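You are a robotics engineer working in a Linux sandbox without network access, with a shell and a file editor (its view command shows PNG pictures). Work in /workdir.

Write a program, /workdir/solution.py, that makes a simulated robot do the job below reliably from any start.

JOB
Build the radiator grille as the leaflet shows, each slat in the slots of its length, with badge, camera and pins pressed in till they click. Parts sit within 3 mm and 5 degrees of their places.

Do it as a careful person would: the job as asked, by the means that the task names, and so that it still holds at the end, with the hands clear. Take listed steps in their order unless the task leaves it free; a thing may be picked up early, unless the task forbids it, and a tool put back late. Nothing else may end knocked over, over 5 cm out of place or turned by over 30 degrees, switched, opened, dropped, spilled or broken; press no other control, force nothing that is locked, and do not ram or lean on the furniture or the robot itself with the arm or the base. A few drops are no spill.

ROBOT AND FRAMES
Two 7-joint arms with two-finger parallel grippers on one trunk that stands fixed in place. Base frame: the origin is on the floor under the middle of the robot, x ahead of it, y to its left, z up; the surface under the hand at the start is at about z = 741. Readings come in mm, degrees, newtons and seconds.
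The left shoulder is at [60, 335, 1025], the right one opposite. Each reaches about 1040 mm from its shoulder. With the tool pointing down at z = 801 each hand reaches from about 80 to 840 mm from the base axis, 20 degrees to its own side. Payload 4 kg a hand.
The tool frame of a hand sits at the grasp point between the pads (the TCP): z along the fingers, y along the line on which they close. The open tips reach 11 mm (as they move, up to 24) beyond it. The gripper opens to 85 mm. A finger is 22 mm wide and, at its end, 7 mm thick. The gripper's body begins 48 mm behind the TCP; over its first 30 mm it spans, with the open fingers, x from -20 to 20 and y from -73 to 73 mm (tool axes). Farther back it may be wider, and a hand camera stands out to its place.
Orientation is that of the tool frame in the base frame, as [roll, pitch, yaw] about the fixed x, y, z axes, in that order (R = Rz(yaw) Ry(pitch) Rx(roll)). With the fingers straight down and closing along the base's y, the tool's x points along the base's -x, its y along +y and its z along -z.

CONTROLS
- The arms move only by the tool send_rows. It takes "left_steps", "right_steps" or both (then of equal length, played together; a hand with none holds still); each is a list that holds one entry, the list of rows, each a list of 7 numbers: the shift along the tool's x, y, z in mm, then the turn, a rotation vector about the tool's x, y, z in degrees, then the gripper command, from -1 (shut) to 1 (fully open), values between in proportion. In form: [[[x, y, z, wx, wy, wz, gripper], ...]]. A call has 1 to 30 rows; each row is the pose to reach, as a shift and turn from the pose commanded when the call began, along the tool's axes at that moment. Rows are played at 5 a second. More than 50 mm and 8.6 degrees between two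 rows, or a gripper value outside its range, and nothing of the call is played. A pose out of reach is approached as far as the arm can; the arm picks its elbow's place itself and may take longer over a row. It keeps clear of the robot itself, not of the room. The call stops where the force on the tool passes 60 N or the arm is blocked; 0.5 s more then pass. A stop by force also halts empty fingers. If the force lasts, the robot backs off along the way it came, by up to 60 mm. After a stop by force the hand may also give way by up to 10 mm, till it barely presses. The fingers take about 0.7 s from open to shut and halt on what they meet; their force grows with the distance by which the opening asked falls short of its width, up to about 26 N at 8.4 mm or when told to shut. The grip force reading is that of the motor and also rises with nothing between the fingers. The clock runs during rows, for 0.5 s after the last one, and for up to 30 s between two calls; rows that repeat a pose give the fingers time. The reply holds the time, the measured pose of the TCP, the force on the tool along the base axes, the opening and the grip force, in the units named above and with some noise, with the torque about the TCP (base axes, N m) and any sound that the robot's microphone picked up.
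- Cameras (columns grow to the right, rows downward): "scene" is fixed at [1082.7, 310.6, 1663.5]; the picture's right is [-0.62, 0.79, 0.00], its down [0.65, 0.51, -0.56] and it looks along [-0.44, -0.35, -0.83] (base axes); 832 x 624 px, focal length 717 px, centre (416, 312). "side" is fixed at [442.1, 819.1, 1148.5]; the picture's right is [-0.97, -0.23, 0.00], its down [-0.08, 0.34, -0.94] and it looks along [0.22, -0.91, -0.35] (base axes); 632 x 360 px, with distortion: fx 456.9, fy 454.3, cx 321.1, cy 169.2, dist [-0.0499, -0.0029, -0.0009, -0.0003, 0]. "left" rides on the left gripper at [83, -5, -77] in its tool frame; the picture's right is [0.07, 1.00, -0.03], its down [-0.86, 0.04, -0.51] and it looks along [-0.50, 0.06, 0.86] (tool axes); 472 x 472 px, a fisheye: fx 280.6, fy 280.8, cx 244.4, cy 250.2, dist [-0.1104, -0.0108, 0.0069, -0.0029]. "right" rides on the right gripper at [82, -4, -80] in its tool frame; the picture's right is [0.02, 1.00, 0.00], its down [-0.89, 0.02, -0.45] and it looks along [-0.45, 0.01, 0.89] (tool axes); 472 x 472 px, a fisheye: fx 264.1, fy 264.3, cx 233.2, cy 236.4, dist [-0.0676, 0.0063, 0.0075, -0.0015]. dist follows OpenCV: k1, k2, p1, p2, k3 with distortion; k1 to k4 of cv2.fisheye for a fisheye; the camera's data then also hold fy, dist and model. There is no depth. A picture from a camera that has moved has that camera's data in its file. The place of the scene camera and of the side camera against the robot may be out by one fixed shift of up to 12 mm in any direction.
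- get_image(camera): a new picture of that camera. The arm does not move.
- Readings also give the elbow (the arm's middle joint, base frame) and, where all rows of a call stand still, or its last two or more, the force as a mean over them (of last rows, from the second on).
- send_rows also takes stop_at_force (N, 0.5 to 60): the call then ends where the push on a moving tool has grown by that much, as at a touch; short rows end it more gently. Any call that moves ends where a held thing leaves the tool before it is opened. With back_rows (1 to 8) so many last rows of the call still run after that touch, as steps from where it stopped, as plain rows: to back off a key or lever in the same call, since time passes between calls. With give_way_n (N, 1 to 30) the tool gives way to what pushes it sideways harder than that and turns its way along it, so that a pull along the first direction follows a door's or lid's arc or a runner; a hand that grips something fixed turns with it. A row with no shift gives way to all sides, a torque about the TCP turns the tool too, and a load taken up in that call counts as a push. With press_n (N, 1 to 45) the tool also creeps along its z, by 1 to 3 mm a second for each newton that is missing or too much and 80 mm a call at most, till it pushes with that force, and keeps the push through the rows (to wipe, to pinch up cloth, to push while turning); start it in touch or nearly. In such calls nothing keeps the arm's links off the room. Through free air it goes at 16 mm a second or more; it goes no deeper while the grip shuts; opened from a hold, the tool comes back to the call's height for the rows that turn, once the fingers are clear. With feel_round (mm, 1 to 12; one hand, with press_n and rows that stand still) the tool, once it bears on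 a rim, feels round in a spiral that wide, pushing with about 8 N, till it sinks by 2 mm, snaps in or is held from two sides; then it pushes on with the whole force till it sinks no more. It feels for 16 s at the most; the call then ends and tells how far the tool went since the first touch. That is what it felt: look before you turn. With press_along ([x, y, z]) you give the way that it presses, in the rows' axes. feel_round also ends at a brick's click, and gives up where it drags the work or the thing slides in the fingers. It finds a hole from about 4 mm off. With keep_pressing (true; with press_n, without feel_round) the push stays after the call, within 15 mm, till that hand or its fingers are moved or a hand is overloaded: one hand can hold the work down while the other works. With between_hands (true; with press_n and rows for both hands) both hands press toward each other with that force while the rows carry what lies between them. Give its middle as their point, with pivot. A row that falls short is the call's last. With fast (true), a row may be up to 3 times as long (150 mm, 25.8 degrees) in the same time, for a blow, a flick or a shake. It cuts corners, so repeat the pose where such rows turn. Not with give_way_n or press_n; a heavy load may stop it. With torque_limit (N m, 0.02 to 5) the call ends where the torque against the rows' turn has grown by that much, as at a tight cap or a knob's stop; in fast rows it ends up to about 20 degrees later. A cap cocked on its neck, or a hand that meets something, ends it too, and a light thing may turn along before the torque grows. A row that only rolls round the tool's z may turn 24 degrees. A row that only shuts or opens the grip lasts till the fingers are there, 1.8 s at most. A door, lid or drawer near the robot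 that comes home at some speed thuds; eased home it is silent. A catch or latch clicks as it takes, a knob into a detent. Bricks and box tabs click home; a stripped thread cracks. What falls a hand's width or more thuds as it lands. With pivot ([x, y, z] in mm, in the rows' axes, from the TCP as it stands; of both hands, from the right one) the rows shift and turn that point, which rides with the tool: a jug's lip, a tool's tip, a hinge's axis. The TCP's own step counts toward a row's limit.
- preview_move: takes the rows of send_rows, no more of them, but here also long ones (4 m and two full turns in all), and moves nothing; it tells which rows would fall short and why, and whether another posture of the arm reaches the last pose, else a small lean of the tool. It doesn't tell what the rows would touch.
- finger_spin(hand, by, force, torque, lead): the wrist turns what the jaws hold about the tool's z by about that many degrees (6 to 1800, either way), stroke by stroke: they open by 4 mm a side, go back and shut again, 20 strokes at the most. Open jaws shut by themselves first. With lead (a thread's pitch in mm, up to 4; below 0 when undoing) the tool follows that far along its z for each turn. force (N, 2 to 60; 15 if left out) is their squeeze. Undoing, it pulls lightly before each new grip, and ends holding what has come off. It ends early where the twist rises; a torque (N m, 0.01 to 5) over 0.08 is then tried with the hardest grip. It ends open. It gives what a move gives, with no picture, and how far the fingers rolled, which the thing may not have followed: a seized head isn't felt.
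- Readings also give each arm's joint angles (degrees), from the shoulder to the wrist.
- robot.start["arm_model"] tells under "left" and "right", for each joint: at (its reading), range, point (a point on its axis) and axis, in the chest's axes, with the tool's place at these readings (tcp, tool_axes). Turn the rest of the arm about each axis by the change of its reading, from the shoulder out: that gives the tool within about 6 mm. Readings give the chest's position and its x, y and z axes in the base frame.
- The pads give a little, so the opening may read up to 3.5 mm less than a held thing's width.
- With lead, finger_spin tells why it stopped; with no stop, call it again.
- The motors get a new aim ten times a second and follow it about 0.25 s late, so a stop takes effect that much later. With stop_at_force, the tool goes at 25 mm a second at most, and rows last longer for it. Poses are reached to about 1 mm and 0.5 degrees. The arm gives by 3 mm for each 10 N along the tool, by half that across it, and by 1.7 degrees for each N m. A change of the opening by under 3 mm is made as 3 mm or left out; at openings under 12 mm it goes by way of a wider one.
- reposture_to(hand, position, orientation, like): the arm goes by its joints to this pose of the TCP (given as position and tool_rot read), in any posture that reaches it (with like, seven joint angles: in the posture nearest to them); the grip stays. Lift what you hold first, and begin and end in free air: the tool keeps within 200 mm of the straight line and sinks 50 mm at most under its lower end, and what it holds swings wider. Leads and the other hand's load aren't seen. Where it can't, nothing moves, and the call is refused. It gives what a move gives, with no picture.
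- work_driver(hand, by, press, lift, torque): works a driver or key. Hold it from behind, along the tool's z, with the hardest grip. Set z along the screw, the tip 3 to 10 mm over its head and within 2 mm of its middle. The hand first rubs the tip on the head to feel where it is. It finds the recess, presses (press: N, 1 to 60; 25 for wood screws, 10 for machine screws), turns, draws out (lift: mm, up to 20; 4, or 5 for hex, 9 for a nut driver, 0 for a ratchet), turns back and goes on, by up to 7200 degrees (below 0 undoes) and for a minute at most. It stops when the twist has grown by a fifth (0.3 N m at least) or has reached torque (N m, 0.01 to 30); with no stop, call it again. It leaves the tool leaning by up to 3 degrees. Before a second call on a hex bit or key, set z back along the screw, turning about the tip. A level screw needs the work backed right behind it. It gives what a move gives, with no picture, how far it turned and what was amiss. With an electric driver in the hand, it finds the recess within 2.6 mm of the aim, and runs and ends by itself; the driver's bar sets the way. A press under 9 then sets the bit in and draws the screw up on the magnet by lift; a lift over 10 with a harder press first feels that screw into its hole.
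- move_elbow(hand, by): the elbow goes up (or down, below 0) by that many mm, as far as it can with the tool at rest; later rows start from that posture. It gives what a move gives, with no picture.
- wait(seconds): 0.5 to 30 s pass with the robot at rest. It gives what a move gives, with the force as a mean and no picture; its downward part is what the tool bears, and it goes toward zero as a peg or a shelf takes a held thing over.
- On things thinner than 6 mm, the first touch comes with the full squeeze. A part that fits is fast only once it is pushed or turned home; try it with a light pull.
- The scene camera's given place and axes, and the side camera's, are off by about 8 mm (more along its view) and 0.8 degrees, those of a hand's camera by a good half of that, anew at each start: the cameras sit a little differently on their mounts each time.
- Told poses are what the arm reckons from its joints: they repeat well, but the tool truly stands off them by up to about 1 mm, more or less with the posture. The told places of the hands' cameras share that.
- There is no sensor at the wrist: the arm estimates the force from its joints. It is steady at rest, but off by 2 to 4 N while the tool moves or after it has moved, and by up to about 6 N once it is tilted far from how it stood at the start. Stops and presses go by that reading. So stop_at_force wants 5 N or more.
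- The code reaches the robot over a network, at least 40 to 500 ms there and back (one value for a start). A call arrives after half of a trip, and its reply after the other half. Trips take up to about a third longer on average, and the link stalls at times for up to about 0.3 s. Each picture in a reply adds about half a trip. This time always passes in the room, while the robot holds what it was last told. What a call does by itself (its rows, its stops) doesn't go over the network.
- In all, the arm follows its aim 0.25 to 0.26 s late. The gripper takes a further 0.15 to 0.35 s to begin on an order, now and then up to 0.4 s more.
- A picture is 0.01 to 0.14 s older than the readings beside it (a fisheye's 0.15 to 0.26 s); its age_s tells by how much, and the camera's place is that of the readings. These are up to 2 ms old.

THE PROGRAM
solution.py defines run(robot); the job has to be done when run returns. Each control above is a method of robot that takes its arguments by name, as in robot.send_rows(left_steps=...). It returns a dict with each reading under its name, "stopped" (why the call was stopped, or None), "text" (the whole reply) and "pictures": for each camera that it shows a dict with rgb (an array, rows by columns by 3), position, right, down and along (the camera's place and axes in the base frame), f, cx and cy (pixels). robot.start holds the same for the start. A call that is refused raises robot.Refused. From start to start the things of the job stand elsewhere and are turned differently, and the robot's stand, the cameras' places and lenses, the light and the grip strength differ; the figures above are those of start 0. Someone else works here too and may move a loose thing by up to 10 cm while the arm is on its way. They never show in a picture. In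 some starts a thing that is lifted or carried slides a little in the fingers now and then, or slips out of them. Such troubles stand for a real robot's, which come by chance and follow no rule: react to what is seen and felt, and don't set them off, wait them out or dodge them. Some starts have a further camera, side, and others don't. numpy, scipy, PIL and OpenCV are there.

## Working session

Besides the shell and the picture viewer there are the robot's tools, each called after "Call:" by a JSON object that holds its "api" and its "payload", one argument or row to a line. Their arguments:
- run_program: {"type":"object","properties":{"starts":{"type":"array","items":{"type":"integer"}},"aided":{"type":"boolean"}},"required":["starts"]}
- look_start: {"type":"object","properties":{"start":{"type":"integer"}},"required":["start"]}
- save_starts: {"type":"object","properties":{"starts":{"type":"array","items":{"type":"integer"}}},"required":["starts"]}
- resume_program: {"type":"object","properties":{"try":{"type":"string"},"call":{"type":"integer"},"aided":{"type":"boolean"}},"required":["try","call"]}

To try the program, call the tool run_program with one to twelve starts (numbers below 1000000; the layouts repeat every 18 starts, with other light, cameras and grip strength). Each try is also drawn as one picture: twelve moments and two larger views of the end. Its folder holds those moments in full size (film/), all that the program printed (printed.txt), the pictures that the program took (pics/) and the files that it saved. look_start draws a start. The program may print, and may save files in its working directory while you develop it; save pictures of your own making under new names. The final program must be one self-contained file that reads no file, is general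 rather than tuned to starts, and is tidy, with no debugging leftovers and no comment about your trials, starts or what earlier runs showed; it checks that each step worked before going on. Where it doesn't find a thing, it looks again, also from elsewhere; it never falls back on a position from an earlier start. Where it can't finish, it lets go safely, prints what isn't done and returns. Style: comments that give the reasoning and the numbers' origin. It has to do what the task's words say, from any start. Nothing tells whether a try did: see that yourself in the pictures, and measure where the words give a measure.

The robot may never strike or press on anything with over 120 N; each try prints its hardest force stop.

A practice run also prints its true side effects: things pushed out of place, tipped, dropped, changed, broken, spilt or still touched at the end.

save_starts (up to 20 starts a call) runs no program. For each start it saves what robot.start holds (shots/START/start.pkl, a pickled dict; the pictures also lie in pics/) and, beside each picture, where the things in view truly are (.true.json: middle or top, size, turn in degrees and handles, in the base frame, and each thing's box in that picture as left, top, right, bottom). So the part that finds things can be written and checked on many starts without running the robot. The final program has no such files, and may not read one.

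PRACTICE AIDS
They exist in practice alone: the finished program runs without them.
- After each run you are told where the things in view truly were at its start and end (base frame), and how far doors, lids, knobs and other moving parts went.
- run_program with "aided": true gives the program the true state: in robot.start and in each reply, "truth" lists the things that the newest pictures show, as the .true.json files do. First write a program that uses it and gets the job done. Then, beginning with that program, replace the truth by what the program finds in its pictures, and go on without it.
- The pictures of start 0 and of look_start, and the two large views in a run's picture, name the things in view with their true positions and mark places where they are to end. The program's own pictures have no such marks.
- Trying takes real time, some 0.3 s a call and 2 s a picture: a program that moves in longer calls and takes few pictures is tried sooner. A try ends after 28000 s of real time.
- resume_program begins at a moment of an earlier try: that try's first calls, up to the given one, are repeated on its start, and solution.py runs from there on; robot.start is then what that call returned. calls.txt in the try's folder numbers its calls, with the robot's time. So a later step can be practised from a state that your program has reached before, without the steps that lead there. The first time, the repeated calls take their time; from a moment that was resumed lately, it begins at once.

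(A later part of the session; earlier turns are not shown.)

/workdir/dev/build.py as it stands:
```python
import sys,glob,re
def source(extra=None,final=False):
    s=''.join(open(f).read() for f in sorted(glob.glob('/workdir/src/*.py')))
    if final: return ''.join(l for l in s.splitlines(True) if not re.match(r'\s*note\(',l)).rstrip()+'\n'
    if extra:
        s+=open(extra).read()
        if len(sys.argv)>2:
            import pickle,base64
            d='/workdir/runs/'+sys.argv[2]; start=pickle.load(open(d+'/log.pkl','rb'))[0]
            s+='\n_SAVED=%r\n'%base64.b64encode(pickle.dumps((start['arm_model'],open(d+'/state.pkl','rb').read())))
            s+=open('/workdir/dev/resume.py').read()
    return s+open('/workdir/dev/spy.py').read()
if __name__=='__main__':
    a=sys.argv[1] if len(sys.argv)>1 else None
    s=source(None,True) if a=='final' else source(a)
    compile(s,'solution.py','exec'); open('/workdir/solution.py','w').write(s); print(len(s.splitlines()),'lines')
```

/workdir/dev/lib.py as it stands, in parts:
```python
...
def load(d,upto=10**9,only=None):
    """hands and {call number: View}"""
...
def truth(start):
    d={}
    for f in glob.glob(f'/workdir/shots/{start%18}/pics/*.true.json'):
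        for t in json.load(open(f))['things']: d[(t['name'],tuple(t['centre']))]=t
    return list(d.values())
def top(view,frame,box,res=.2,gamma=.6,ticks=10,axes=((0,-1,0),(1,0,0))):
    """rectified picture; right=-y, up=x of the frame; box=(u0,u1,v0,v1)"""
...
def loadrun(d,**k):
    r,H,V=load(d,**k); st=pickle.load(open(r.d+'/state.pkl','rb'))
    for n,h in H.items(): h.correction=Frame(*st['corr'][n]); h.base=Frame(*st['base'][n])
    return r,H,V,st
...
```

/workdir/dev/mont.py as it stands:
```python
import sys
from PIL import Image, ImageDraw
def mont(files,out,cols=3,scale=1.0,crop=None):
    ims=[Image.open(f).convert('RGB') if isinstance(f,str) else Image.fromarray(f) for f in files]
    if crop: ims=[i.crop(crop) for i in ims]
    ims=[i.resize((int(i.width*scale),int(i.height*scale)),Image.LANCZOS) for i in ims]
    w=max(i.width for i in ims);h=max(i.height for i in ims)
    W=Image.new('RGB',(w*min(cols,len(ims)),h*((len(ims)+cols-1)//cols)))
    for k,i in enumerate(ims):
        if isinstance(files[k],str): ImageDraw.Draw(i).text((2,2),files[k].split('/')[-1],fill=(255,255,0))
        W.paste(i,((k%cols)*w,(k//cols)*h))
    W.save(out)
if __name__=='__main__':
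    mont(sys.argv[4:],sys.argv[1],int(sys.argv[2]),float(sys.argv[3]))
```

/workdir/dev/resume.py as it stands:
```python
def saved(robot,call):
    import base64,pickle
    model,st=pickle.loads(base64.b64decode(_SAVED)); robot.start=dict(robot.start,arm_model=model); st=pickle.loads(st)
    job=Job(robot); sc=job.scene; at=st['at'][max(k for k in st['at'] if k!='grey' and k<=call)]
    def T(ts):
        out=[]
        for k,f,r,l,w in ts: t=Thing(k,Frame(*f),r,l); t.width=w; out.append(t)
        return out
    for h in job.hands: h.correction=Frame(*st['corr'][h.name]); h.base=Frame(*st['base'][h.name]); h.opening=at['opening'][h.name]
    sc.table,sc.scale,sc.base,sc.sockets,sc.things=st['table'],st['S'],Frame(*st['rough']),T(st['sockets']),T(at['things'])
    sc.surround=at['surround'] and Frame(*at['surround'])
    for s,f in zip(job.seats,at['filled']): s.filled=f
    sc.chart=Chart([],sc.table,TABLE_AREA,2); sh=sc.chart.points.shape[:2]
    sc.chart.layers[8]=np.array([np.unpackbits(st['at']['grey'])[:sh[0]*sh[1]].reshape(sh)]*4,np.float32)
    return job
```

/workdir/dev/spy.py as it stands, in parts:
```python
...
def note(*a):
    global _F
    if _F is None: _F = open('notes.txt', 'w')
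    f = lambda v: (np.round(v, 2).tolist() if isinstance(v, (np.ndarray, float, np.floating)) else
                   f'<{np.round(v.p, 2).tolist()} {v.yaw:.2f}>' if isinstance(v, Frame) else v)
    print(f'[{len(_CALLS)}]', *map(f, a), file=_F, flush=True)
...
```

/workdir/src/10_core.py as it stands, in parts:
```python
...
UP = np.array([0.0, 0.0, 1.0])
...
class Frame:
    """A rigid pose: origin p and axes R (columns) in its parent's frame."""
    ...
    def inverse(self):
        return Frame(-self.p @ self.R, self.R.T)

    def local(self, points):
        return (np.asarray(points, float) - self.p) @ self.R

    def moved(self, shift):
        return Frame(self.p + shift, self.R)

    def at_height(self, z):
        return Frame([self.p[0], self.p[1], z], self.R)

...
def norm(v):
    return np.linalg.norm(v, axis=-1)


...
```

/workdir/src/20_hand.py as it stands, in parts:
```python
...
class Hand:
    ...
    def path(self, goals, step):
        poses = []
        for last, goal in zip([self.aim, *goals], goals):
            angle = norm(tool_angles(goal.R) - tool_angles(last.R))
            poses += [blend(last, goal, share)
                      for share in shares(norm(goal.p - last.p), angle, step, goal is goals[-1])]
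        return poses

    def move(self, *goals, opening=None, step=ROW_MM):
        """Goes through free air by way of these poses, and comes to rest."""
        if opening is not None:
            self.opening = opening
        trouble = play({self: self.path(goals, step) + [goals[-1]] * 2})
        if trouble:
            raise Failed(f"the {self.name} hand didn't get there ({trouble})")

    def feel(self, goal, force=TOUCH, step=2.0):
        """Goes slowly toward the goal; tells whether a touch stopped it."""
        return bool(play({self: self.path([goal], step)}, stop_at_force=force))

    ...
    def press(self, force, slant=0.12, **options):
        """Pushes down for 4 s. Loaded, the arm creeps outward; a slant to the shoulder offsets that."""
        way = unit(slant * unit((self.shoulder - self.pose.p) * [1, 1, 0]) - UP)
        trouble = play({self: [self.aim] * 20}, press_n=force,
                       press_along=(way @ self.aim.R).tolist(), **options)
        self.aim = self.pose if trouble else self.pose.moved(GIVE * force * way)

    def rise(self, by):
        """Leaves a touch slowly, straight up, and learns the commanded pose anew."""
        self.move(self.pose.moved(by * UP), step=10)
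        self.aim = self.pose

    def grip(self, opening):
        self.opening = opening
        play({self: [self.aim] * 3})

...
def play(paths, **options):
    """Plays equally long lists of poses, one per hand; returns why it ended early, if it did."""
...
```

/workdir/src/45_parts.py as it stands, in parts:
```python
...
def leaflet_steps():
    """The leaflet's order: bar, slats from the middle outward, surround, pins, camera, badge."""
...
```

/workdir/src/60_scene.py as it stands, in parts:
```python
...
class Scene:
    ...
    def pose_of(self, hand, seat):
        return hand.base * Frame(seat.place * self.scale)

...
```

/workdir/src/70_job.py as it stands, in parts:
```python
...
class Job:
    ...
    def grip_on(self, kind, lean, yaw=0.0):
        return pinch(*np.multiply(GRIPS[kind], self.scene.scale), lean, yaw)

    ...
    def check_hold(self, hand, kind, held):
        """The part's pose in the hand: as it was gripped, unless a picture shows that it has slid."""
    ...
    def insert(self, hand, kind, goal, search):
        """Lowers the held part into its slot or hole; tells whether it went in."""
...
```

```bash
cd /workdir && grep -v "reply touch" runs/015_start3/notes.txt | cut -c1-230 | sed 's/np.float64//g' | grep -E "INSERT|SEATED|HOLD|TROUBLE|PRESS|PUSHED|LAID|SUR|SIGHT|reply"
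```

```text
[72] SIGHT centre bar left 15 <[-0.1, -0.16, 0.0] 0.01> 0.92
[80] HOLD <[0.08, -0.23, -0.04] -0.03> 0.77 <[0.3, -0.28, -0.87] -0.03> 0.83 0.8 [574.07, -75.19, 776.81] ('centre bar', [574.0, -75.0, 787.0], -93.0, 0, 777.0)
[83] INSERT [0.27, -0.22, -0.45]
[87] SEATED? centre bar <[0.09, -0.12, -0.0] 0.43> 0.92 ('centre bar', [698.0, -82.0, 758.0], -92.0, 0, 749.0)
[90] SIGHT longest slat right 15 <[-0.01, 0.14, 0.0] 0.06> 0.89
[98] HOLD <[-0.05, -0.15, -0.0] 0.01> 0.82 <[-0.2, -0.16, -0.41] -0.02> -0.48 0.91 [584.12, -34.64, 775.78] ('longest slat', [584.0, -35.0, 788.0], -93.0, 0, 776.0)
[101] INSERT [0.33, 0.25, 0.32]
[105] SEATED? longest slat <[-0.23, 0.27, 0.0] 0.28> 0.84 ('longest slat', [703.0, -41.0, 760.0], -93.0, 0, 749.0)
[107] SIGHT longest slat right 15 <[0.21, 0.12, 0.0] 0.02> 0.89
[115] HOLD <[0.08, -0.11, -0.01] -0.03> 0.63 <[5.24, -0.1, -1.28] 0.01> 6.65 0.52 [581.7, -116.48, 775.54] ('longest slat', [582.0, -117.0, 787.0], 87.0, 0, 775.0)
[118]   reply stopped in row 8 (right hand): touch 
[118] INSERT [0.6, -0.12, 9.12]
[121] HOLD <[0.08, -0.12, -0.01] -0.00> 0.6 <[5.33, -0.08, -1.03] -0.01> 4.11 0.44 [581.22, -115.61, 775.4] ('longest slat', [581.0, -116.0, 787.0], 88.0, 0, 775.0)
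[124]   reply stopped in row 8 (right hand): touch 
[124] INSERT [0.2, -0.52, 8.62]
[127] HOLD <[0.08, -0.1, -0.01] 0.01> 0.6 <[5.3, -0.08, -0.98] 0.00> 4.29 0.43 [581.27, -114.82, 775.73] ('longest slat', [581.0, -115.0, 787.0], 87.0, 0, 775.0)
[130]   reply stopped in row 7 (right hand): touch 
[130] INSERT [0.2, -0.62, 8.52]
[131] TROUBLE it doesn't go into its seat
[135]   reply stopped in row 17 (right hand): touch 
[142] SIGHT longest slat right 15 <[0.2, 0.13, -0.0] 0.01> 0.9
[150] HOLD <[-0.07, -0.07, -0.0] 0.02> 0.65 <[5.33, -0.11, -1.09] 0.01> 7.45 0.52 [581.72, -116.03, 775.86] ('longest slat', [581.0, -116.0, 788.0], 87.0, 0, 777.0)
[153] INSERT [0.41, -0.62, 0.52]
[157] SEATED? longest slat <[-0.24, -0.39, 0.0] 0.14> 0.82 ('longest slat', [699.0, -122.0, 760.0], 87.0, 0, 749.0)
[161] SIGHT long slat left 15 <[-0.02, 0.15, -0.0] 0.02> 0.85
[169] HOLD <[-0.1, -0.18, 0.0] -0.03> 0.89 <[-0.48, -0.23, -0.47] -0.04> 0.18 0.87 [595.95, -11.06, 775.19] ('long slat', [596.0, -11.0, 787.0], -92.0, 0, 775.0)
[172] INSERT [0.19, 0.02, -0.61]
[176] SEATED? long slat <[0.18, 0.19, 0.0] -0.07> 0.78 ('long slat', [708.0, -16.0, 760.0], -93.0, 0, 749.0)
[179] SIGHT long slat right 15 <[0.02, 0.14, -0.0] 0.04> 0.9
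[187] HOLD <[0.04, -0.08, -0.01] -0.02> 0.67 <[0.33, -0.09, -0.87] -0.01> 0.14 0.71 [589.6, -141.47, 775.9] ('long slat', [590.0, -142.0, 788.0], -92.0, 0, 776.0)
[190] INSERT [0.5, -0.59, 0.72]
[194] SEATED? long slat <[0.12, -0.36, 0.0] 0.14> 0.83 ('long slat', [702.0, -147.0, 760.0], -93.0, 0, 749.0)
[196] SIGHT medium slat right 15 <[-0.17, 0.07, -0.0] 0.12> 0.83
[204] HOLD <[0.03, -0.07, -0.0] 0.03> 0.91 <[0.1, -0.07, -0.81] 0.03> 0.64 0.9 [608.36, 14.5, 776.08] ('medium slat', [609.0, 14.0, 788.0], -92.0, 0, 776.0)
[207] INSERT [-0.1, -0.14, 0.52]
[211] SEATED? medium slat <[-0.34, -0.04, 0.0] 0.25> 0.57 ('medium slat', [712.0, 9.0, 760.0], -92.0, 0, 749.0)
[213] SIGHT medium slat right 15 <[0.13, 0.09, -0.0] -0.01> 0.9
[221] HOLD <[-0.05, -0.08, -0.0] 0.01> 0.7 <[-0.69, -0.11, -0.76] 0.00> -0.15 0.7 [599.78, -166.96, 775.88] ('medium slat', [599.0, -167.0, 787.0], -92.0, 0, 775.0)
[224] INSERT [0.41, -0.36, 1.52]
[228] SEATED? medium slat <[-0.3, -0.24, 0.0] 0.21> 0.86 ('medium slat', [704.0, -172.0, 760.0], -93.0, 0, 749.0)
[231] SIGHT short slat left 15 <[0.27, 0.02, -0.0] 0.02> 0.83
[239] HOLD <[-0.13, -0.11, 0.01] -0.01> 0.8 <[-0.54, -0.18, -0.37] -0.02> 0.49 0.81 [624.03, 38.56, 776.21] ('short slat', [624.0, 38.0, 788.0], 88.0, 0, 777.0)
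[242] INSERT [0.37, -0.12, -0.61]
[246] SEATED? short slat <[0.25, -0.26, 0.0] -0.39> 0.91 ('short slat', [719.0, 34.0, 760.0], 87.0, 0, 749.0)
[248] SIGHT short slat left 35 <[-0.4, 0.22, -0.0] -0.11> 0.91
[256] HOLD <[0.03, 0.01, 0.0] -0.00> 0.68 <[0.38, -0.0, -0.04] -0.01> 0.59 0.65 [613.31, -192.84, 776.05] ('short slat', [613.0, -193.0, 788.0], -93.0, 0, 777.0)
[259] INSERT [0.72, -0.43, -0.86]
[263] SEATED? short slat <[0.25, -0.25, 0.0] -0.08> 0.91 ('short slat', [708.0, -198.0, 760.0], -93.0, 0, 749.0)
[265] SIGHT shortest slat left 15 <[-0.03, -1.1, -0.0] -0.02> 0.77
[273] HOLD <[-0.16, -0.09, 0.01] -0.00> 0.9 <[-0.51, -0.14, -0.24] -0.01> 0.11 0.9 [641.45, 62.05, 776.76] ('shortest slat', [641.0, 62.0, 789.0], -93.0, 0, 777.0)
[276] INSERT [0.08, 0.04, -0.41]
[280] SEATED? shortest slat <[-0.24, -0.74, 0.0] 0.16> 0.68 ('shortest slat', [725.0, 58.0, 760.0], -93.0, 0, 749.0)
[282] SIGHT shortest slat left 40 <[-0.34, 0.08, 0.0] -0.07> 0.84
[291] HOLD <[0.01, -0.0, 0.0] 0.00> 0.49 <[1.58, 0.05, 0.15] 0.01> 2.29 0.59 [627.5, -218.75, 775.81] ('shortest slat', [628.0, -219.0, 788.0], -93.0, 0, 776.0)
[294] INSERT [-0.28, 0.2, -0.85]
[298] SEATED? shortest slat <[-0.28, -0.09, 0.0] -0.83> 0.89 ('shortest slat', [712.0, -223.0, 760.0], -93.0, 0, 749.0)
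[302] SUR <[549.96, -70.07, 733.65] 2.19> 0.82 ('grille surround', [550.0, -70.0, 740.0], -88.0, 0, 734.0)
[304] SUR <[549.81, -69.96, 733.65] 2.07> 0.81 ('grille surround', [550.0, -70.0, 740.0], -88.0, 0, 734.0)
[312] LAID [[0.3, -0.1, 0.4], [0.7, -0.3, 1.3]]
[319] SEATED? surround <[-0.01, -1.17, -0.0] 0.34> 0.69 ('grille surround', [697.0, -82.0, 764.0], -92.0, 0, 758.0)
[319] SEATED? surround <[-0.04, -0.79, -0.0] 0.03> 0.73 ('grille surround', [697.0, -82.0, 764.0], -92.0, 0, 758.0)
[322] SIGHT pin right 15 <[-0.59, -1.03, 0.0] 0.31> 0.79
[330] HOLD <[-0.02, 0.02, 0.0] -0.00> 0.86 <[-0.36, 0.02, -0.06] -0.00> -1.46 0.89 [604.33, -76.23, 781.17] ('push pin', [604.0, -77.0, 794.0], -93.0, 0, 780.0)
[333]   reply stopped in row 15 (right hand): touch 
[333] INSERT [1.33, 0.45, 8.97]
[334] PUSHED [1.03, 0.45, 8.17]
[339]   reply stopped in row 10 (right hand): touch 
[340]   reply stopped in row 20 (right hand): the arm was blocked {'heard': 'snap'}
[340] PRESS 6.43 [1.11, 0.48, 1.33] [-8.4, -1.93, 37.65]
[343] SIGHT pin right 15 <[-0.2, -1.26, 0.0] 0.39> 0.76
[351] HOLD <[-0.09, -0.0, 0.01] -0.00> 0.9 <[-0.68, -0.03, 0.05] -0.00> -1.51 0.89 [625.31, 4.03, 781.22] ('push pin', [625.0, 4.0, 794.0], -92.0, 0, 780.0)
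[354]   reply stopped in row 12 (right hand): touch 
[354] INSERT [1.32, 0.36, 13.17]
[355] PUSHED [0.52, 0.26, 8.47]
[360]   reply stopped in row 9 (right hand): touch 
[361]   reply  {'heard': 'snap'}
[361] PRESS 6.73 [1.89, 0.59, 1.03] [-6.69, -3.01, 38.38]
[364] SIGHT pin right 15 <[0.45, 0.37, 0.0] -0.07> 0.79
[372] HOLD <[0.12, -0.1, -0.02] 0.00> 0.75 <[0.32, -0.14, 0.14] 0.00> -1.52 0.89 [618.06, -158.37, 781.85] ('long slat', [702.0, -147.0, 760.0], -93.0, 0, 749.0)
[375]   reply stopped in row 10 (right hand): touch 
[375] INSERT [0.05, -1.03, 12.39]
[376] PUSHED [-0.15, -0.63, 7.89]
[381]   reply stopped in row 9 (right hand): touch 
[382]   reply  {'heard': 'snap'}
[382] PRESS 6.23 [1.89, 0.36, 0.63] [-7.87, -0.94, 39.21]
[385] SIGHT pin right 20 <[-0.37, -0.52, -0.0] 0.13> 0.81
[393]   reply  {'right hand out of reach, approached as far as the arm can': 'row 8 (row 8: joint 4 at its end (1 is at the shoulder); short by 7.0 mm and 0.0 degrees)'}
[393] TROUBLE the right hand didn't get there (right hand out of reach, approached as far as the arm can)
[395]   reply  {'right hand out of reach, approached as far as the arm can': 'row 1 (row 1: joint 4 at its end (1 is at the shoulder); short by 11.0 mm and 0.0 degrees)'}
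[396]   reply  {'right hand out of reach, approached as far as the arm can': 'row 1 (row 1: joint 4 at its end (1 is at the shoulder); short by 12.0 mm and 0.0 degrees)'}
[399]   reply stopped in row 13 (right hand): touch 
```

```bash
cd /workdir && cat > dev/calls.py <<'E'
import pickle,sys,numpy as np
s,c=pickle.load(open('/workdir/runs/'+sys.argv[1]+'/log.pkl','rb'))
for a in sys.argv[2:]:
    lo,hi=(map(int,a.split('-')) if '-' in a else (int(a),)*2)
    for i in range(lo,hi+1):
        n,kw,r=c[i-1]
        hs=[h for h in('left','right') if h+'_steps' in kw or kw.get('hand')==h]
        if n=='get_image': print(i,n,kw['camera']); continue
        for h in hs:
            print(i,h,len(kw.get(h+'_steps',[[]])[0]),{k:v for k,v in kw.items() if 'steps' not in k and 'along' not in k},'t',r.get('time_s'),r.get(h+'_position'),r.get(h+'_tool_rot'),'F',r.get(h+'_force'),'T',r.get(h+'_wrist_torque'),'gap',r.get(h+'_finger_gap'),(r.get('stopped') or '')[:40])
E
python dev/calls.py 015_start2 112-115 119-120 125-126 149-150 168-169 174-175 200-201 212-213; python dev/calls.py 015_start3 117-118 123-124 152-153 390-396
```

```text
112 left 11 {} t 221.3 [685.8, -58.1, 821.6] [-180.0, -15.1, 0.6] F [0.6, 0.1, -0.5] T [-0.05, -0.32, -0.11] gap 40.8 
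113 left 5 {} t 222.8 [686.1, -58.0, 805.9] [-180.0, -15.1, 0.6] F [0.3, 1.1, 0.3] T [-0.17, -0.32, -0.08] gap 40.8 
114 left 9 {'stop_at_force': 10.0} t 225.2 [685.8, -58.4, 800.3] [180.0, -15.1, 0.9] F [0.8, 0.3, -0.9] T [-0.04, -0.21, 0.18] gap 40.8 stopped in row 9 (left hand): the force 
115 left 5 {} t 226.8 [685.6, -58.7, 821.4] [180.0, -15.2, 0.9] F [-0.4, 1.7, -0.2] T [-0.2, -0.36, -0.22] gap 40.8 
119 left 5 {} t 233.9 [686.3, -58.0, 805.1] [179.9, -14.7, 0.8] F [2.0, 1.0, 0.0] T [0.07, 0.0, -0.08] gap 40.8 
120 left 9 {'stop_at_force': 10.0} t 236.2 [685.8, -58.2, 800.5] [179.9, -15.4, 0.6] F [1.4, 1.3, 0.0] T [-0.21, 0.07, -0.12] gap 40.8 stopped in row 8 (left hand): the force 
125 left 5 {} t 244.8 [686.5, -58.4, 805.4] [179.9, -15.0, 1.0] F [0.9, 0.5, 0.1] T [-0.02, -0.15, -0.05] gap 40.8 
126 left 9 {'stop_at_force': 10.0} t 247.3 [685.6, -58.6, 800.2] [179.9, -15.5, 1.1] F [0.8, 0.5, 0.2] T [-0.07, -0.19, -0.08] gap 40.8 stopped in row 9 (left hand): the force 
149 left 5 {} t 301.1 [686.2, -58.6, 805.7] [179.9, -15.0, 0.8] F [-0.6, 1.0, 0.4] T [-0.2, -0.3, -0.14] gap 41.2 
150 left 9 {'stop_at_force': 10.0} t 303.4 [686.6, -58.6, 794.1] [179.9, -15.0, 0.8] F [-0.3, 1.0, 2.5] T [-0.04, -0.16, -0.04] gap 41.2 
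168 right 5 {} t 341.0 [689.5, -19.0, 807.7] [180.0, -15.0, 0.8] F [1.1, 0.5, 1.7] T [-0.13, 0.32, -0.11] gap 10.0 
169 right 8 {'stop_at_force': 10.0} t 343.2 [688.8, -18.0, 803.0] [179.8, -15.4, 0.7] F [0.9, 1.5, 0.6] T [0.06, 0.38, -0.02] gap 10.0 stopped in row 8 (right hand): the force
174 right 5 {} t 351.5 [689.5, -18.3, 808.5] [-179.9, -15.0, 0.6] F [0.5, 1.0, 0.9] T [-0.23, 0.17, -0.09] gap 10.3 
175 right 9 {'stop_at_force': 10.0} t 353.9 [689.0, -18.4, 803.8] [179.8, -15.5, 0.5] F [0.0, -0.7, 1.9] T [-0.07, 0.17, -0.17] gap 10.3 stopped in row 9 (right hand): the force
200 left 5 {} t 409.7 [689.7, -17.9, 807.1] [179.9, -15.1, 0.7] F [1.1, 2.7, -0.3] T [-0.33, -0.15, -0.16] gap 10.0 
201 left 8 {'stop_at_force': 10.0} t 412.0 [689.0, -17.8, 802.3] [180.0, -15.6, 0.8] F [-0.6, 2.5, 0.6] T [-0.23, -0.33, -0.04] gap 10.0 stopped in row 8 (left hand): the force 
212 left 5 {} t 431.1 [689.1, -17.5, 807.5] [-179.8, -15.0, 0.5] F [-0.2, 1.7, 1.3] T [-0.28, -0.19, -0.07] gap 10.0 
213 left 9 {'stop_at_force': 10.0} t 433.4 [689.1, -17.8, 796.0] [-179.9, -14.9, 0.5] F [-0.1, 2.0, 1.7] T [-0.25, -0.16, -0.09] gap 10.0 
117 right 5 {} t 245.3 [693.5, -120.9, 790.7] [179.9, -14.9, -2.8] F [-0.8, 1.3, 1.9] T [-0.27, -0.04, 0.21] gap 10.1 
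118 right 9 {'stop_at_force': 10.0} t 247.6 [693.9, -121.0, 788.9] [179.9, -14.9, -2.8] F [-0.3, 1.6, 0.8] T [-0.36, -0.07, 0.1] gap 10.1 stopped in row 8 (right hand): the force
123 right 5 {} t 256.0 [693.3, -120.8, 790.4] [-179.9, -15.2, -2.4] F [0.5, 1.0, 1.7] T [-0.29, 0.08, 0.15] gap 10.1 
124 right 8 {'stop_at_force': 10.0} t 258.1 [693.5, -121.4, 788.4] [-179.7, -15.4, -2.6] F [-0.6, 0.4, 2.1] T [-0.34, -0.1, 0.05] gap 10.1 stopped in row 8 (right hand): the force
152 right 5 {} t 320.2 [693.5, -121.0, 790.9] [-179.9, -15.3, -2.9] F [0.6, 1.3, 1.4] T [-0.34, 0.21, 0.09] gap 10.1 
153 right 9 {'stop_at_force': 10.0} t 322.6 [693.7, -121.5, 780.3] [179.9, -14.9, -2.8] F [-0.3, 1.2, 3.0] T [-0.47, 0.02, 0.07] gap 10.1 
390 right 3 {} t 824.6 [704.5, -433.1, 783.5] [-179.8, -20.0, -3.0] F [1.1, 2.0, 4.4] T [-0.67, 0.13, 0.28] gap 11.6 
391 right 7 {} t 826.6 [704.2, -432.7, 824.3] [-179.7, -19.7, -2.9] F [1.1, 1.4, -1.2] T [-0.49, 0.22, 0.29] gap 11.6 
392 right 30 {} t 833.4 [645.0, 51.3, 824.4] [-179.9, -20.0, -2.3] F [0.3, 2.0, -0.4] T [-0.6, 0.04, 0.04] gap 11.6 
393 right 13 {} t 835.9 [735.5, 122.5, 824.6] [-179.9, -20.1, -2.4] F [0.3, 1.6, 0.2] T [-0.39, -0.01, -0.13] gap 11.6 
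394 right 8 {'stop_at_force': 12} t 838.4 [733.6, 121.6, 859.8] [-179.8, -20.7, -2.5] F [0.1, 3.2, -1.0] T [-0.56, 0.24, -0.05] gap 11.6 
395 right 30 {} t 839.2 [733.6, 120.8, 859.7] [-179.7, -20.6, -2.5] F [0.4, 2.7, -0.8] T [-0.49, 0.3, 0.01] gap 11.6 
396 right 23 {} t 840.9 [731.8, 120.0, 881.4] [-179.5, -21.0, -2.5] F [-0.2, 0.6, -0.2] T [-0.37, -0.02, 0.03] gap 11.6 
```

```bash
cd /workdir && cat > dev/e3.py <<'E'
def run(robot):
    job=saved(robot,160); sc=job.scene
    hand=next(h for h in job.hands if h.gap<60); hand.opening=0
    bar=hand.gap>30
    seat=min((s for s in job.seats if s.kind==('centre bar' if bar else 'longest slat')),key=lambda s:abs(sc.pose_of(hand,s).p[1]-hand.pose.p[1]))
    goal=sc.pose_of(hand,seat)*job.grip_on(seat.kind,15)
    hand.move(goal.moved(28*UP),step=15)
    for dy in (0,.7,-.7,1.4,-1.4):
        row=[]
        for dx in np.arange(-2.1,2.2,.7):
            g=goal.moved([dx,dy,0])
            hand.move(g.moved(12*UP),step=10); hand.move(g.moved(11*UP)); a=hand.pose.p-goal.p
            hand.feel(g.moved(-UP),7,step=1.5)
            row.append('(%.1f %.1f: %.1f)'%(a[0],a[1],hand.pose.p[2]-goal.p[2]))
            hand.move(hand.pose.at_height(goal.p[2]+13),step=10)
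        note(dy,' '.join(row))
    job.check_hold(hand,seat.kind,job.grip_on(seat.kind,15).inverse())
E
python dev/build.py dev/e3.py 015_start2
```

```text
1680 lines
```

Call:
{"api": "resume_program", "payload": {
  "try": "015_start2",
  "call": 198,
  "aided": true
}}

```text
start 2: the program ran to its end; ended at 605 s after 142 calls; force stops 0; side effects: grille slat0l is still touched; picture: runs/016_start2/film.png
truly, at the start (base frame, mm): longest slat middle [608.0, 323.0, 761.0], turned -65.0 degrees; longest slat middle [685.0, -258.0, 761.0], turned -94.0 degrees; long slat middle [599.0, 243.0, 761.0], turned -83.0 degrees; long slat middle [497.0, -356.0, 761.0], turned -71.0 degrees; medium slat middle [523.0, -449.0, 761.0], turned 111.0 degrees; medium slat middle [653.0, -334.0, 761.0], turned 72.0 degrees; short slat middle [648.0, 388.0, 761.0], turned 62.0 degrees; short slat middle [578.0, 206.0, 761.0], turned 89.0 degrees; shortest slat middle [456.0, 181.0, 761.0], turned 103.0 degrees; shortest slat middle [818.0, -484.0, 761.0], turned 115.0 degrees; centre bar middle [513.0, 346.0, 758.0], turned -98.0 degrees; grille surround middle [524.0, -40.0, 755.0], turned -99.0 degrees; ring badge middle [713.0, 261.0, 764.0], turned -89.0 degrees; front camera middle [714.0, 205.0, 766.0], turned -89.0 degrees; push pin middle [722.0, -311.0, 769.0], turned -89.0 degrees; push pin middle [722.0, -343.0, 769.0], turned -89.0 degrees
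truly, at the end (base frame, mm): longest slat middle [698.0, -19.0, 788.0], turned -89.0 degrees; longest slat middle [477.0, -282.0, 761.0], turned -89.0 degrees; long slat middle [599.0, 243.0, 761.0], turned -83.0 degrees; long slat middle [497.0, -356.0, 761.0], turned -71.0 degrees; medium slat middle [523.0, -449.0, 761.0], turned 111.0 degrees; medium slat middle [653.0, -334.0, 761.0], turned 72.0 degrees; short slat middle [648.0, 388.0, 761.0], turned 62.0 degrees; short slat middle [578.0, 206.0, 761.0], turned 89.0 degrees; shortest slat middle [456.0, 181.0, 761.0], turned 103.0 degrees; shortest slat middle [818.0, -484.0, 761.0], turned 115.0 degrees; centre bar middle [692.0, -59.0, 773.0], turned -89.0 degrees; grille surround middle [524.0, -40.0, 755.0], turned -99.0 degrees; ring badge middle [713.0, 261.0, 764.0], turned -89.0 degrees; front camera middle [714.0, 205.0, 766.0], turned -89.0 degrees; push pin middle [722.0, -311.0, 769.0], turned -89.0 degrees; push pin middle [722.0, -343.0, 769.0], turned -89.0 degrees
```

```bash
cd /workdir && grep -v reply runs/016*/notes.txt | cut -c1-250
```

```text
[29] 0 (-2.0 -0.2: 7.1) (-2.4 -0.0: 1.4) (-1.0 -0.7: 0.0) (-0.4 0.3: -0.1) (1.1 0.2: 6.3) (1.9 0.1: 7.5) (2.4 0.7: 8.7)
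[57] 0.7 (-3.0 0.4: 7.4) (-2.2 0.5: 2.6) (-1.7 0.4: 0.1) (-0.4 1.2: -0.1) (1.2 0.4: 6.4) (2.0 0.8: 8.0) (2.4 1.0: 8.6)
[85] -0.7 (-2.3 -0.3: -0.3) (-1.7 -0.4: 7.5) (-1.4 -0.7: -0.4) (0.1 -0.5: 7.0) (0.3 -1.1: 7.3) (1.0 -1.0: 7.6) (1.7 -0.6: 7.8)
[113] 1.4 (-1.9 1.8: -0.3) (-1.4 1.4: 3.4) (-0.7 2.0: 0.0) (-0.0 1.6: -0.1) (0.7 1.4: 6.8) (2.0 1.9: 7.7) (2.4 1.6: 8.5)
[141] -1.4 (-1.8 -1.0: 7.3) (-1.5 -2.0: 7.6) (-1.1 -2.6: 9.1) (-0.2 -0.7: 7.1) (0.8 -2.1: 8.7) (1.6 -1.0: 7.7) (2.2 -1.4: 8.9)
[142] HOLD <[-0.04, -0.71, 0.01] -0.07> 0.49 <[-1.22, 1.41, -0.56] 0.29> -1.31 0.23 [697.95, -18.85, 776.73] ('longest slat', [698.0, -19.0, 788.0], -89.0, 0, 777.0)
[142] cpu 0.41
```

```bash
cd /workdir && sed -n 1,60p dev/run_b.py | cut -c1-220; grep -h -i "insert\|seat" runs/010_start{4,9}/notes.txt | cut -c1-160 | head -30
```

```text
def tr(robot,p):
    T=robot.truth or []
    if isinstance(T,dict): T=T['things']
    if T:
        t=min(T,key=lambda t:norm(np.array(t['centre'])-p)); return t['name'],t['centre'],t['yaw'],t['tilt'],t['foot_top_z']
def peer(hand,spot,yaw,lean,opening=None):
    hand.move(eye_pose(spot,yaw,lean),opening=opening); return hand.look()
def run(robot):
    H=[Hand(robot,n) for n in('left','right')]
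    for h in H:
        h.face_forward(); h.park()
    views=[];tables=[]
    for h in H:
        m=250 if h.side>0 else -330; s=h.side
        V=[peer(h,(x,m+s*y,1010),0,22) for x,y in((520,215),(750,215),(750,0),(740,-215),(540,-215),(520,0))]
        V+=[peer(h,a[:3],*a[3:]) for a in((580,m+s*50+40,950,60,0),(520,m+s*50+20,950,120,0),(640,m+s*50,930,0,-10),(580,m+s*50-40,950,-60,0),(520,m+s*50-20,950,-120,0))]
        h.park(); tables.append(calibrate(h,V,741)); views+=V
    table=np.mean(tables); c=Chart(views,table,(330,1020,-780,660),2); b=find_base(c); S=b.scale
    sur=find_surround(c,S); known=c.mask(sur(lifted(SURROUND_OUTER,0)*S),7)
    for o in (BASE_OUTLINE,*LUGS): known|=c.mask(b.pose(lifted(o,0)*S),7)
    rk=[x for r in RACKS for x in find_rack(c,r,S,b.pose.yaw)]
    for x in rk: known|=c.mask(x.pose(lifted(box(-22,22,24),0)*S),3)
    things=rk+[t for t in find_things(c,S,known) if 400<t.pose.p[0]<890]
    note(tables,b.pose,b.scale,[(t.kind,t.pose.p[:2].round().tolist()) for t in things[7:]])
    for h in H:
        V=[peer(h,b.pose([x,y*h.side,z]),b.pose.yaw,l) for x,y,z,l in((-45,130,160,15),(10,0,150,15),(-90,0,160,20),(-45,-70,160,25))]
        f=Fit(V,BASE,b.pose,b.scale,(2,2,2,0,0,1,1),(3,2,1,1)); note('base',h.name,f.pose,f.scale,f.score); h.base=f.pose; h.S=f.scale; h.park()
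    S=np.mean([h.S for h in H])
    _pickle.dump(dict(table=table,S=S,BS=S,base={h.name:(h.base.p,h.base.R) for h in H},corr={h.name:(h.correction.p,h.correction.R) for h in H}),open('state.pkl','wb'))
    placed=[]
    def grasp(kind,lean):
        w,z,x=np.array(GRIPS[kind])*S
        R=tool_axes(0,lean); return Frame(np.array([x,0,z+PAD_HALF*math.sin(math.radians(lean))])-R[:,2]*tip_length(w),R)
    def surround(seat):
        P={};G={}
        for h in H: h.park()
        for h in H:
            end=np.array([27,171*h.side,0])*S
            v=peer(h,sur(end-[10,30*h.side,0])+175*UP,sur.yaw,15,85); f=Fit([v],SURROUND,sur,S,(3,3,0,0,0,1)); note('SUR',f.pose,f.score,tr(robot,sur.p))
            if f.score<.4: return
            P[h]=f.pose; G[h]=Frame(end*[0,1,0])*grasp('surround',15); h.move((P[h]*G[h]).moved(25*UP),opening=19*S+12)
        for h in H: note('down',h.feel(P[h]*G[h],step=4),h.force)
        for h in H: h.opening=0
        play({h:[h.aim]*3 for h in H}); note('grip',[(h.gap,h.force.tolist()) for h in H])
        def both(A,B,n,**o):
            return play({h:[Frame(A[h].p+(B[h].p-A[h].p)*t,turn(A[h].yaw+(B[h].yaw-A[h].yaw)*t))*G[h] for t in [*(np.arange(1,n+1)/n),1,1]] for h in H},**o)
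        U={h:P[h].moved(46*S*UP) for h in H}; both(P,U,5)
        for h in H:
            f=Fit([h.look()],SURROUND,U[h],S,(1,1,1,.3,2,.3)); note('HELD',U[h].inverse()*f.pose,f.score,h.force,tr(robot,U[h].p))
        T={h:(h.base*seat).moved(20*UP) for h in H}; both(U,T,12)
        for h in H:
            f=Fit([h.look()],SURROUND,T[h],S,(1,1,1,.3,2,.3)); note('HOVER',T[h].inverse()*f.pose,f.score,h.force,tr(robot,T[h].p))
        D={h:T[h].moved(-21*UP) for h in H}; st=both(T,D,14,stop_at_force=12); note('INSERT',[((h.pose.p-(h.base*seat*G[h]).p).round(1).tolist(),h.force.tolist()) for h in H])
        for h in H: h.look(); h.opening=19*S+5
        play({h:[h.aim]*3 for h in H})
        for h in H: h.move(h.aim.moved(30*UP),step=10)
        for h in H:
            v=peer(h,h.base(np.array([-40,130*h.side,175])),h.base.yaw,15); f=Fit([v],SURROUND,h.base*seat,S,(2,2,0,0,0,1)); note('DONE',(h.base*seat).inverse()*f.pose,f.score,h.base*seat,tr(robot,f.pose.p))
    def part(seat,t):
        kind=t.kind; shape=SHAPES[kind]; rnd=kind in('pin','camera','badge')
[82] INSERT False [0.1, -0.28, 0.81] [-0.8, 0.71, 3.7] 0
[98] INSERT False [0.2, -0.0, 0.21] [-0.69, 1.3, 3.48] 0
[115] INSERT False [0.52, -0.31, 0.92] [-0.87, 2.13, 3.94] 0
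[131] INSERT False [-0.34, 0.36, 0.17] [-1.01, 0.08, 3.74] 0
[147] INSERT True [0.56, -0.35, 8.02] [-2.72, -0.19, 0.11] 0
[164] INSERT False [-0.09, -0.89, 0.53] [-1.42, -2.21, 2.13] 0
[182] INSERT False [-0.13, -0.3, -0.08] [-1.18, 1.87, 3.52] 0
[199] INSERT False [-0.41, -0.75, 0.58] [0.82, -3.49, 2.86] 0
[216] INSERT False [0.45, -0.16, 0.22] [-2.24, -1.41, 6.19] 0
[233] INSERT False [0.67, -0.24, 0.75] [0.65, -0.13, 2.72] 0
[250] INSERT False [0.09, 0.02, -0.2] [-1.33, 0.1, 3.0] 0
[271] INSERT [([0.3, -0.8, 4.1], [-1.19, -2.3, 5.86]), ([0.2, 0.4, 4.2], [-1.63, 0.72, 7.63])]
[294] INSERT True [0.79, 0.92, 10.76] [5.22, -0.73, -6.43] 0
[318] INSERT True [0.4, 0.75, 9.96] [0.62, 2.38, -0.86] 0
[342] INSERT True [1.42, 0.82, 16.96] [-0.27, -0.28, 1.15] 0
[366] INSERT True [0.75, -0.79, 20.18] [-0.45, -2.27, 0.27] 0
[390] INSERT True [0.65, 1.43, 17.16] [3.38, 3.18, 1.13] 0
[418] INSERT True [0.0, -0.67, 10.13] [-0.41, -1.05, -0.56] 0
[82] INSERT False [0.32, 0.54, 0.51] [-1.36, 0.49, 2.29] 0
[98] INSERT False [-0.27, 0.28, 0.01] [-0.95, 0.34, 1.17] 0
[115] INSERT False [0.67, -0.26, 1.09] [0.05, 0.3, 3.55] 0
[132] INSERT False [0.0, -0.02, 0.17] [0.18, -0.37, 2.56] 0
[148] INSERT False [0.08, -0.23, 0.47] [-0.21, 0.11, 1.5] 0
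[166] INSERT False [0.35, 0.72, 1.09] [0.03, -0.21, 2.86] 0
[182] INSERT True [0.53, -0.88, 6.57] [1.3, -0.64, 1.46] 0
[198] INSERT False [0.49, 0.19, 1.15] [-0.17, -1.44, 3.37] 0
[214] INSERT False [1.03, 0.09, 0.07] [0.04, 0.06, 3.56] 0
[231] INSERT False [0.3, 0.09, -0.71] [0.89, -0.34, 3.1] 0
[248] INSERT False [0.18, -0.21, 0.41] [0.73, 1.11, 1.64] 0
[269] INSERT [([0.7, -0.9, 3.9], [-1.54, -4.47, 6.65]), ([0.6, 0.1, 4.1], [-2.84, 1.49, 6.45])]
```

```bash
cd /workdir && cat > /tmp/a.py <<'E'
import sys; sys.path.insert(0,'dev')
from lib import *
ims=[]
for d,k in (('015_start2',190),('015_start3',107)):
    r,H,V,st=loadrun(d,upto=k,only=[k]); v=V[k]; S=st['S']; b=v.hand.base
    y=40 if d.endswith('2') else -40
    F=Frame(b.p,b.R*S)
    ims.append(top(v,F,(-y-32,-y+32,-112,20),.16,.45,10))
    print([t['name'] for t in (v.truth['things'] if isinstance(v.truth,dict) else v.truth)])
Image.fromarray(np.hstack(ims)).save('v/a.png')
E
python /tmp/a.py
```

```text
['longest slat', 'longest slat', 'long slat', 'long slat', 'medium slat', 'medium slat', 'short slat', 'short slat', 'shortest slat', 'shortest slat', 'centre bar', 'grille surround', 'ring badge', 'front camera', 'push pin', 'push pin']
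['longest slat', 'longest slat', 'long slat', 'long slat', 'medium slat', 'medium slat', 'short slat', 'short slat', 'shortest slat', 'shortest slat', 'centre bar', 'grille surround', 'ring badge', 'front camera', 'push pin', 'push pin']
```

View /workdir/v/a.png

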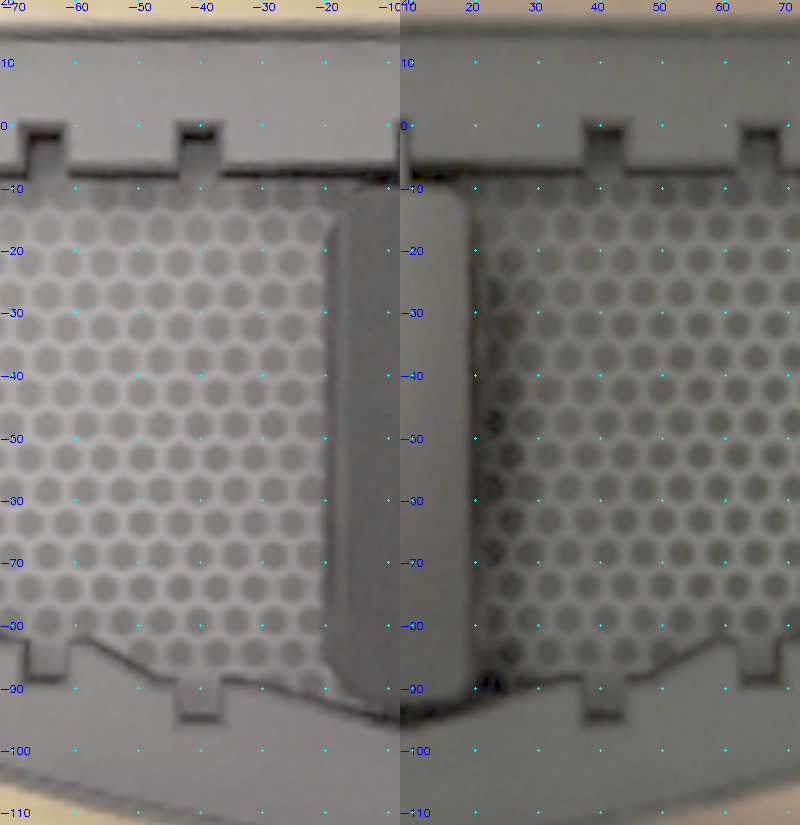

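```bash
cd /workdir && cat > /tmp/a.py <<'E'
import sys; sys.path.insert(0,'dev')
from lib import *
for d in ('015_start3','010_start4','010_start9','010_start14'):
    st=pickle.load(open(f'runs/{d}/state.pkl','rb')); s,c=pickle.load(open(f'runs/{d}/log.pkl','rb'))
    T=[r['truth'] for n,k,r in c if r.get('truth')][-1]; T=T['things'] if isinstance(T,dict) else T
    S=st['S']; print(d,S,T[0])
    for h in ('left','right'):
        b=Frame(*st['base'][h]); seats=leaflet_steps(); o=[]
        for t in T:
            q=b.local(t['centre']); se=min((x for x in seats if x.kind.split()[-1] in t['name']),key=lambda x:norm((x.place*S-q)[:2])); e=(q-se.place*S)[:2]
            if norm(e)<6: o.append('%s %.1f %.1f'%(se.kind[:4],*e))
        print(h,b.p,' | '.join(o))
E
python /tmp/a.py; python -c "
import json;d=json.load(open('/workdir/shots/2/pics/000_scene.true.json'));print(d.keys(), {k:v for k,v in d.items() if k!='things'})"
```

```text
015_start3 1.0050116634775357 {'name': 'longest slat', 'centre': [699.0, -122.0, 760.0], 'size': [10.0, 95.0, 23.0], 'yaw': 87.0, 'tilt': 0, 'foot_top_z': [749.0, 772.0]}
left [749.37 -83.52 757.12] long -0.3 -0.4 | long -0.0 -1.1 | long 0.7 -0.1 | long 0.6 -1.0 | medi -0.0 -0.9 | medi 0.5 -0.9 | shor 0.2 -0.5 | shor 0.4 -0.8 | shor -0.2 -0.2 | shor -0.4 -0.7 | cent 0.3 0.1 | surr 1.2 -0.9 | pin 0.4 -0.2 | pin -0.2 -0.9
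right [749.37 -83.19 755.78] long -0.2 -0.7 | long -0.0 -1.4 | long 0.8 -0.4 | long 0.6 -1.3 | medi 0.0 -1.2 | medi 0.5 -1.3 | shor 0.2 -0.8 | shor 0.4 -1.1 | shor -0.2 -0.5 | shor -0.4 -1.0 | cent 0.3 -0.2 | surr 1.2 -1.2 | pin 0.4 -0.5 | pin -0.2 -1.2
010_start4 1.1586617035386153 {'name': 'longest slat', 'centre': [692.0, -136.0, 776.0], 'size': [12.0, 110.0, 27.0], 'yaw': -92.0, 'tilt': 0, 'foot_top_z': [763.0, 790.0]}
left [748.8  -91.38 772.31] long 0.5 -0.1 | long 0.1 -0.2 | long -0.6 -0.0 | long -1.1 -1.1 | medi -0.2 0.2 | medi -0.6 0.1 | shor -0.9 -0.6 | shor 0.8 -0.7 | shor -0.4 -0.3 | shor 0.4 -0.6 | cent -1.1 -0.8 | surr 0.8 -0.8 | badg -1.8 -0.2 | pin 0.2 -0.4 | pin -0.3 -0.0
right [748.51 -91.95 772.62] long 0.8 0.5 | long 0.4 0.4 | long -0.4 0.6 | long -0.8 -0.5 | medi 0.0 0.8 | medi -0.4 0.7 | shor -0.7 0.0 | shor 1.1 -0.1 | shor -0.2 0.3 | shor 0.7 0.0 | cent -0.9 -0.3 | surr 1.1 -0.2 | badg -1.5 0.4 | pin 0.5 0.2 | pin -0.0 0.6
010_start9 1.0127206600669647 {'name': 'longest slat', 'centre': [681.0, 27.0, 766.0], 'size': [10.0, 96.0, 23.0], 'yaw': -87.0, 'tilt': 0, 'foot_top_z': [755.0, 778.0]}
left [732.62 -10.21 763.31] long -0.9 -0.8 | long -0.3 -0.5 | long -0.7 -0.2 | long -0.8 -0.4 | medi -1.2 -0.3 | medi -0.4 -0.8 | shor -1.0 -1.3 | shor -0.5 -0.3 | shor -0.5 -0.3 | shor -1.2 -0.8 | cent -1.5 0.1 | surr 0.3 0.0 | badg -1.9 0.3 | pin -0.9 -0.0 | pin -0.6 -0.5
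right [731.52 -10.51 762.55] long 0.2 -0.6 | long 0.8 -0.3 | long 0.3 -0.0 | long 0.3 -0.2 | medi -0.0 -0.1 | medi 0.7 -0.5 | shor 0.0 -1.1 | shor 0.7 -0.1 | shor 0.7 -0.1 | shor -0.2 -0.6 | cent -0.4 0.3 | surr 1.4 0.3 | badg -0.8 0.5 | pin 0.2 0.2 | pin 0.4 -0.3
010_start14 1.162532627776143 {'name': 'longest slat', 'centre': [700.0, 16.0, 764.0], 'size': [12.0, 110.0, 27.0], 'yaw': -89.0, 'tilt': 0, 'foot_top_z': [750.0, 777.0]}
left [757.09 -29.93 758.97] long -0.5 0.2 | long 0.9 0.6 | long 0.4 0.1 | long 0.7 0.6 | medi 0.4 0.9 | medi 0.6 0.6 | shor 0.4 0.6 | shor 0.2 0.8 | shor -0.8 0.6 | shor 0.4 0.5 | cent 0.8 -0.0 | surr 1.7 1.0 | pin 0.9 0.8 | pin -0.1 -0.1
right [757.28 -29.78 759.96] long -0.7 0.0 | long 0.7 0.5 | long 0.2 -0.1 | long 0.5 0.5 | medi 0.1 0.8 | medi 0.5 0.4 | shor 0.3 0.4 | shor -0.1 0.6 | shor -1.1 0.5 | shor 0.3 0.4 | cent 0.6 -0.2 | surr 1.5 0.8 | pin 0.7 0.7 | pin -0.3 -0.3
dict_keys(['time_s', 'things']) {'time_s': 0.0}
```

```bash
cd /workdir && cat > dev/e3.py <<'E'
def run(robot):
    job=saved(robot,160); sc=job.scene
    hand=next(h for h in job.hands if h.gap<60); hand.opening=0
    bar=hand.gap>30
    seat=min((s for s in job.seats if s.kind==('centre bar' if bar else 'longest slat')),key=lambda s:abs(sc.pose_of(hand,s).p[1]-hand.pose.p[1]))
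    goal=sc.pose_of(hand,seat)*job.grip_on(seat.kind,15)
    hand.move(goal.moved(28*UP),step=15)
    for mode in 'BCDA':
        row=[]
        for dx,dy in ((1,0),(2,0),(-3,.7),(-1,-1.3),(-1,2.8),(1,-1)):
            g=goal.moved([dx,dy,0])
            hand.move(g.moved(12*UP),step=10); hand.move(g.moved(11*UP)); a=hand.pose.p-goal.p
            if mode=='A': hand.feel(g.moved(-UP),20,step=1.5)
            if mode=='B': play({hand:hand.path([g.moved(-2*UP)],1)},stop_at_force=15,give_way_n=2)
            if mode=='C': hand.press(10,0)
            if mode=='D': hand.press(10,0,feel_round=3)
            b=hand.pose.p-goal.p
            row.append('(%.1f %.1f: %.1f %.1f %.1f)'%(a[0],a[1],*b))
            hand.grip(0); hand.rise(goal.p[2]+25-hand.pose.p[2])
        note(mode,' '.join(row))
        hand.move(goal.moved([0,0,28]),goal.moved([-120,0,28]),step=15); job.check_hold(hand,seat.kind,job.grip_on(seat.kind,15).inverse()); hand.move(goal.moved(28*UP),step=15)
E
python dev/build.py dev/e3.py 015_start2
```

```text
1684 lines
```

Call:
{"api": "resume_program", "payload": {
  "try": "015_start2",
  "call": 198,
  "aided": true
}}

```text
start 2: the program ran to its end; ended at 656 s after 133 calls; force stops 0; side effects: grille slat0l is still touched; picture: runs/017_start2/film.png
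truly, at the start (base frame, mm): longest slat middle [608.0, 323.0, 761.0], turned -65.0 degrees; longest slat middle [685.0, -258.0, 761.0], turned -94.0 degrees; long slat middle [599.0, 243.0, 761.0], turned -83.0 degrees; long slat middle [497.0, -356.0, 761.0], turned -71.0 degrees; medium slat middle [523.0, -449.0, 761.0], turned 111.0 degrees; medium slat middle [653.0, -334.0, 761.0], turned 72.0 degrees; short slat middle [648.0, 388.0, 761.0], turned 62.0 degrees; short slat middle [578.0, 206.0, 761.0], turned 89.0 degrees; shortest slat middle [456.0, 181.0, 761.0], turned 103.0 degrees; shortest slat middle [818.0, -484.0, 761.0], turned 115.0 degrees; centre bar middle [513.0, 346.0, 758.0], turned -98.0 degrees; grille surround middle [524.0, -40.0, 755.0], turned -99.0 degrees; ring badge middle [713.0, 261.0, 764.0], turned -89.0 degrees; front camera middle [714.0, 205.0, 766.0], turned -89.0 degrees; push pin middle [722.0, -311.0, 769.0], turned -89.0 degrees; push pin middle [722.0, -343.0, 769.0], turned -89.0 degrees
truly, at the end (base frame, mm): longest slat middle [694.0, -18.0, 805.0], turned -89.0 degrees; longest slat middle [477.0, -282.0, 761.0], turned -89.0 degrees; long slat middle [599.0, 243.0, 761.0], turned -83.0 degrees; long slat middle [497.0, -356.0, 761.0], turned -71.0 degrees; medium slat middle [523.0, -449.0, 761.0], turned 111.0 degrees; medium slat middle [653.0, -334.0, 761.0], turned 72.0 degrees; short slat middle [648.0, 388.0, 761.0], turned 62.0 degrees; short slat middle [578.0, 206.0, 761.0], turned 89.0 degrees; shortest slat middle [456.0, 181.0, 761.0], turned 103.0 degrees; shortest slat middle [818.0, -484.0, 761.0], turned 115.0 degrees; centre bar middle [692.0, -59.0, 773.0], turned -89.0 degrees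; grille surround middle [524.0, -40.0, 755.0], turned -99.0 degrees; ring badge middle [713.0, 261.0, 764.0], turned -89.0 degrees; front camera middle [714.0, 205.0, 766.0], turned -89.0 degrees; push pin middle [722.0, -311.0, 769.0], turned -89.0 degrees; push pin middle [722.0, -343.0, 769.0], turned -89.0 degrees
```

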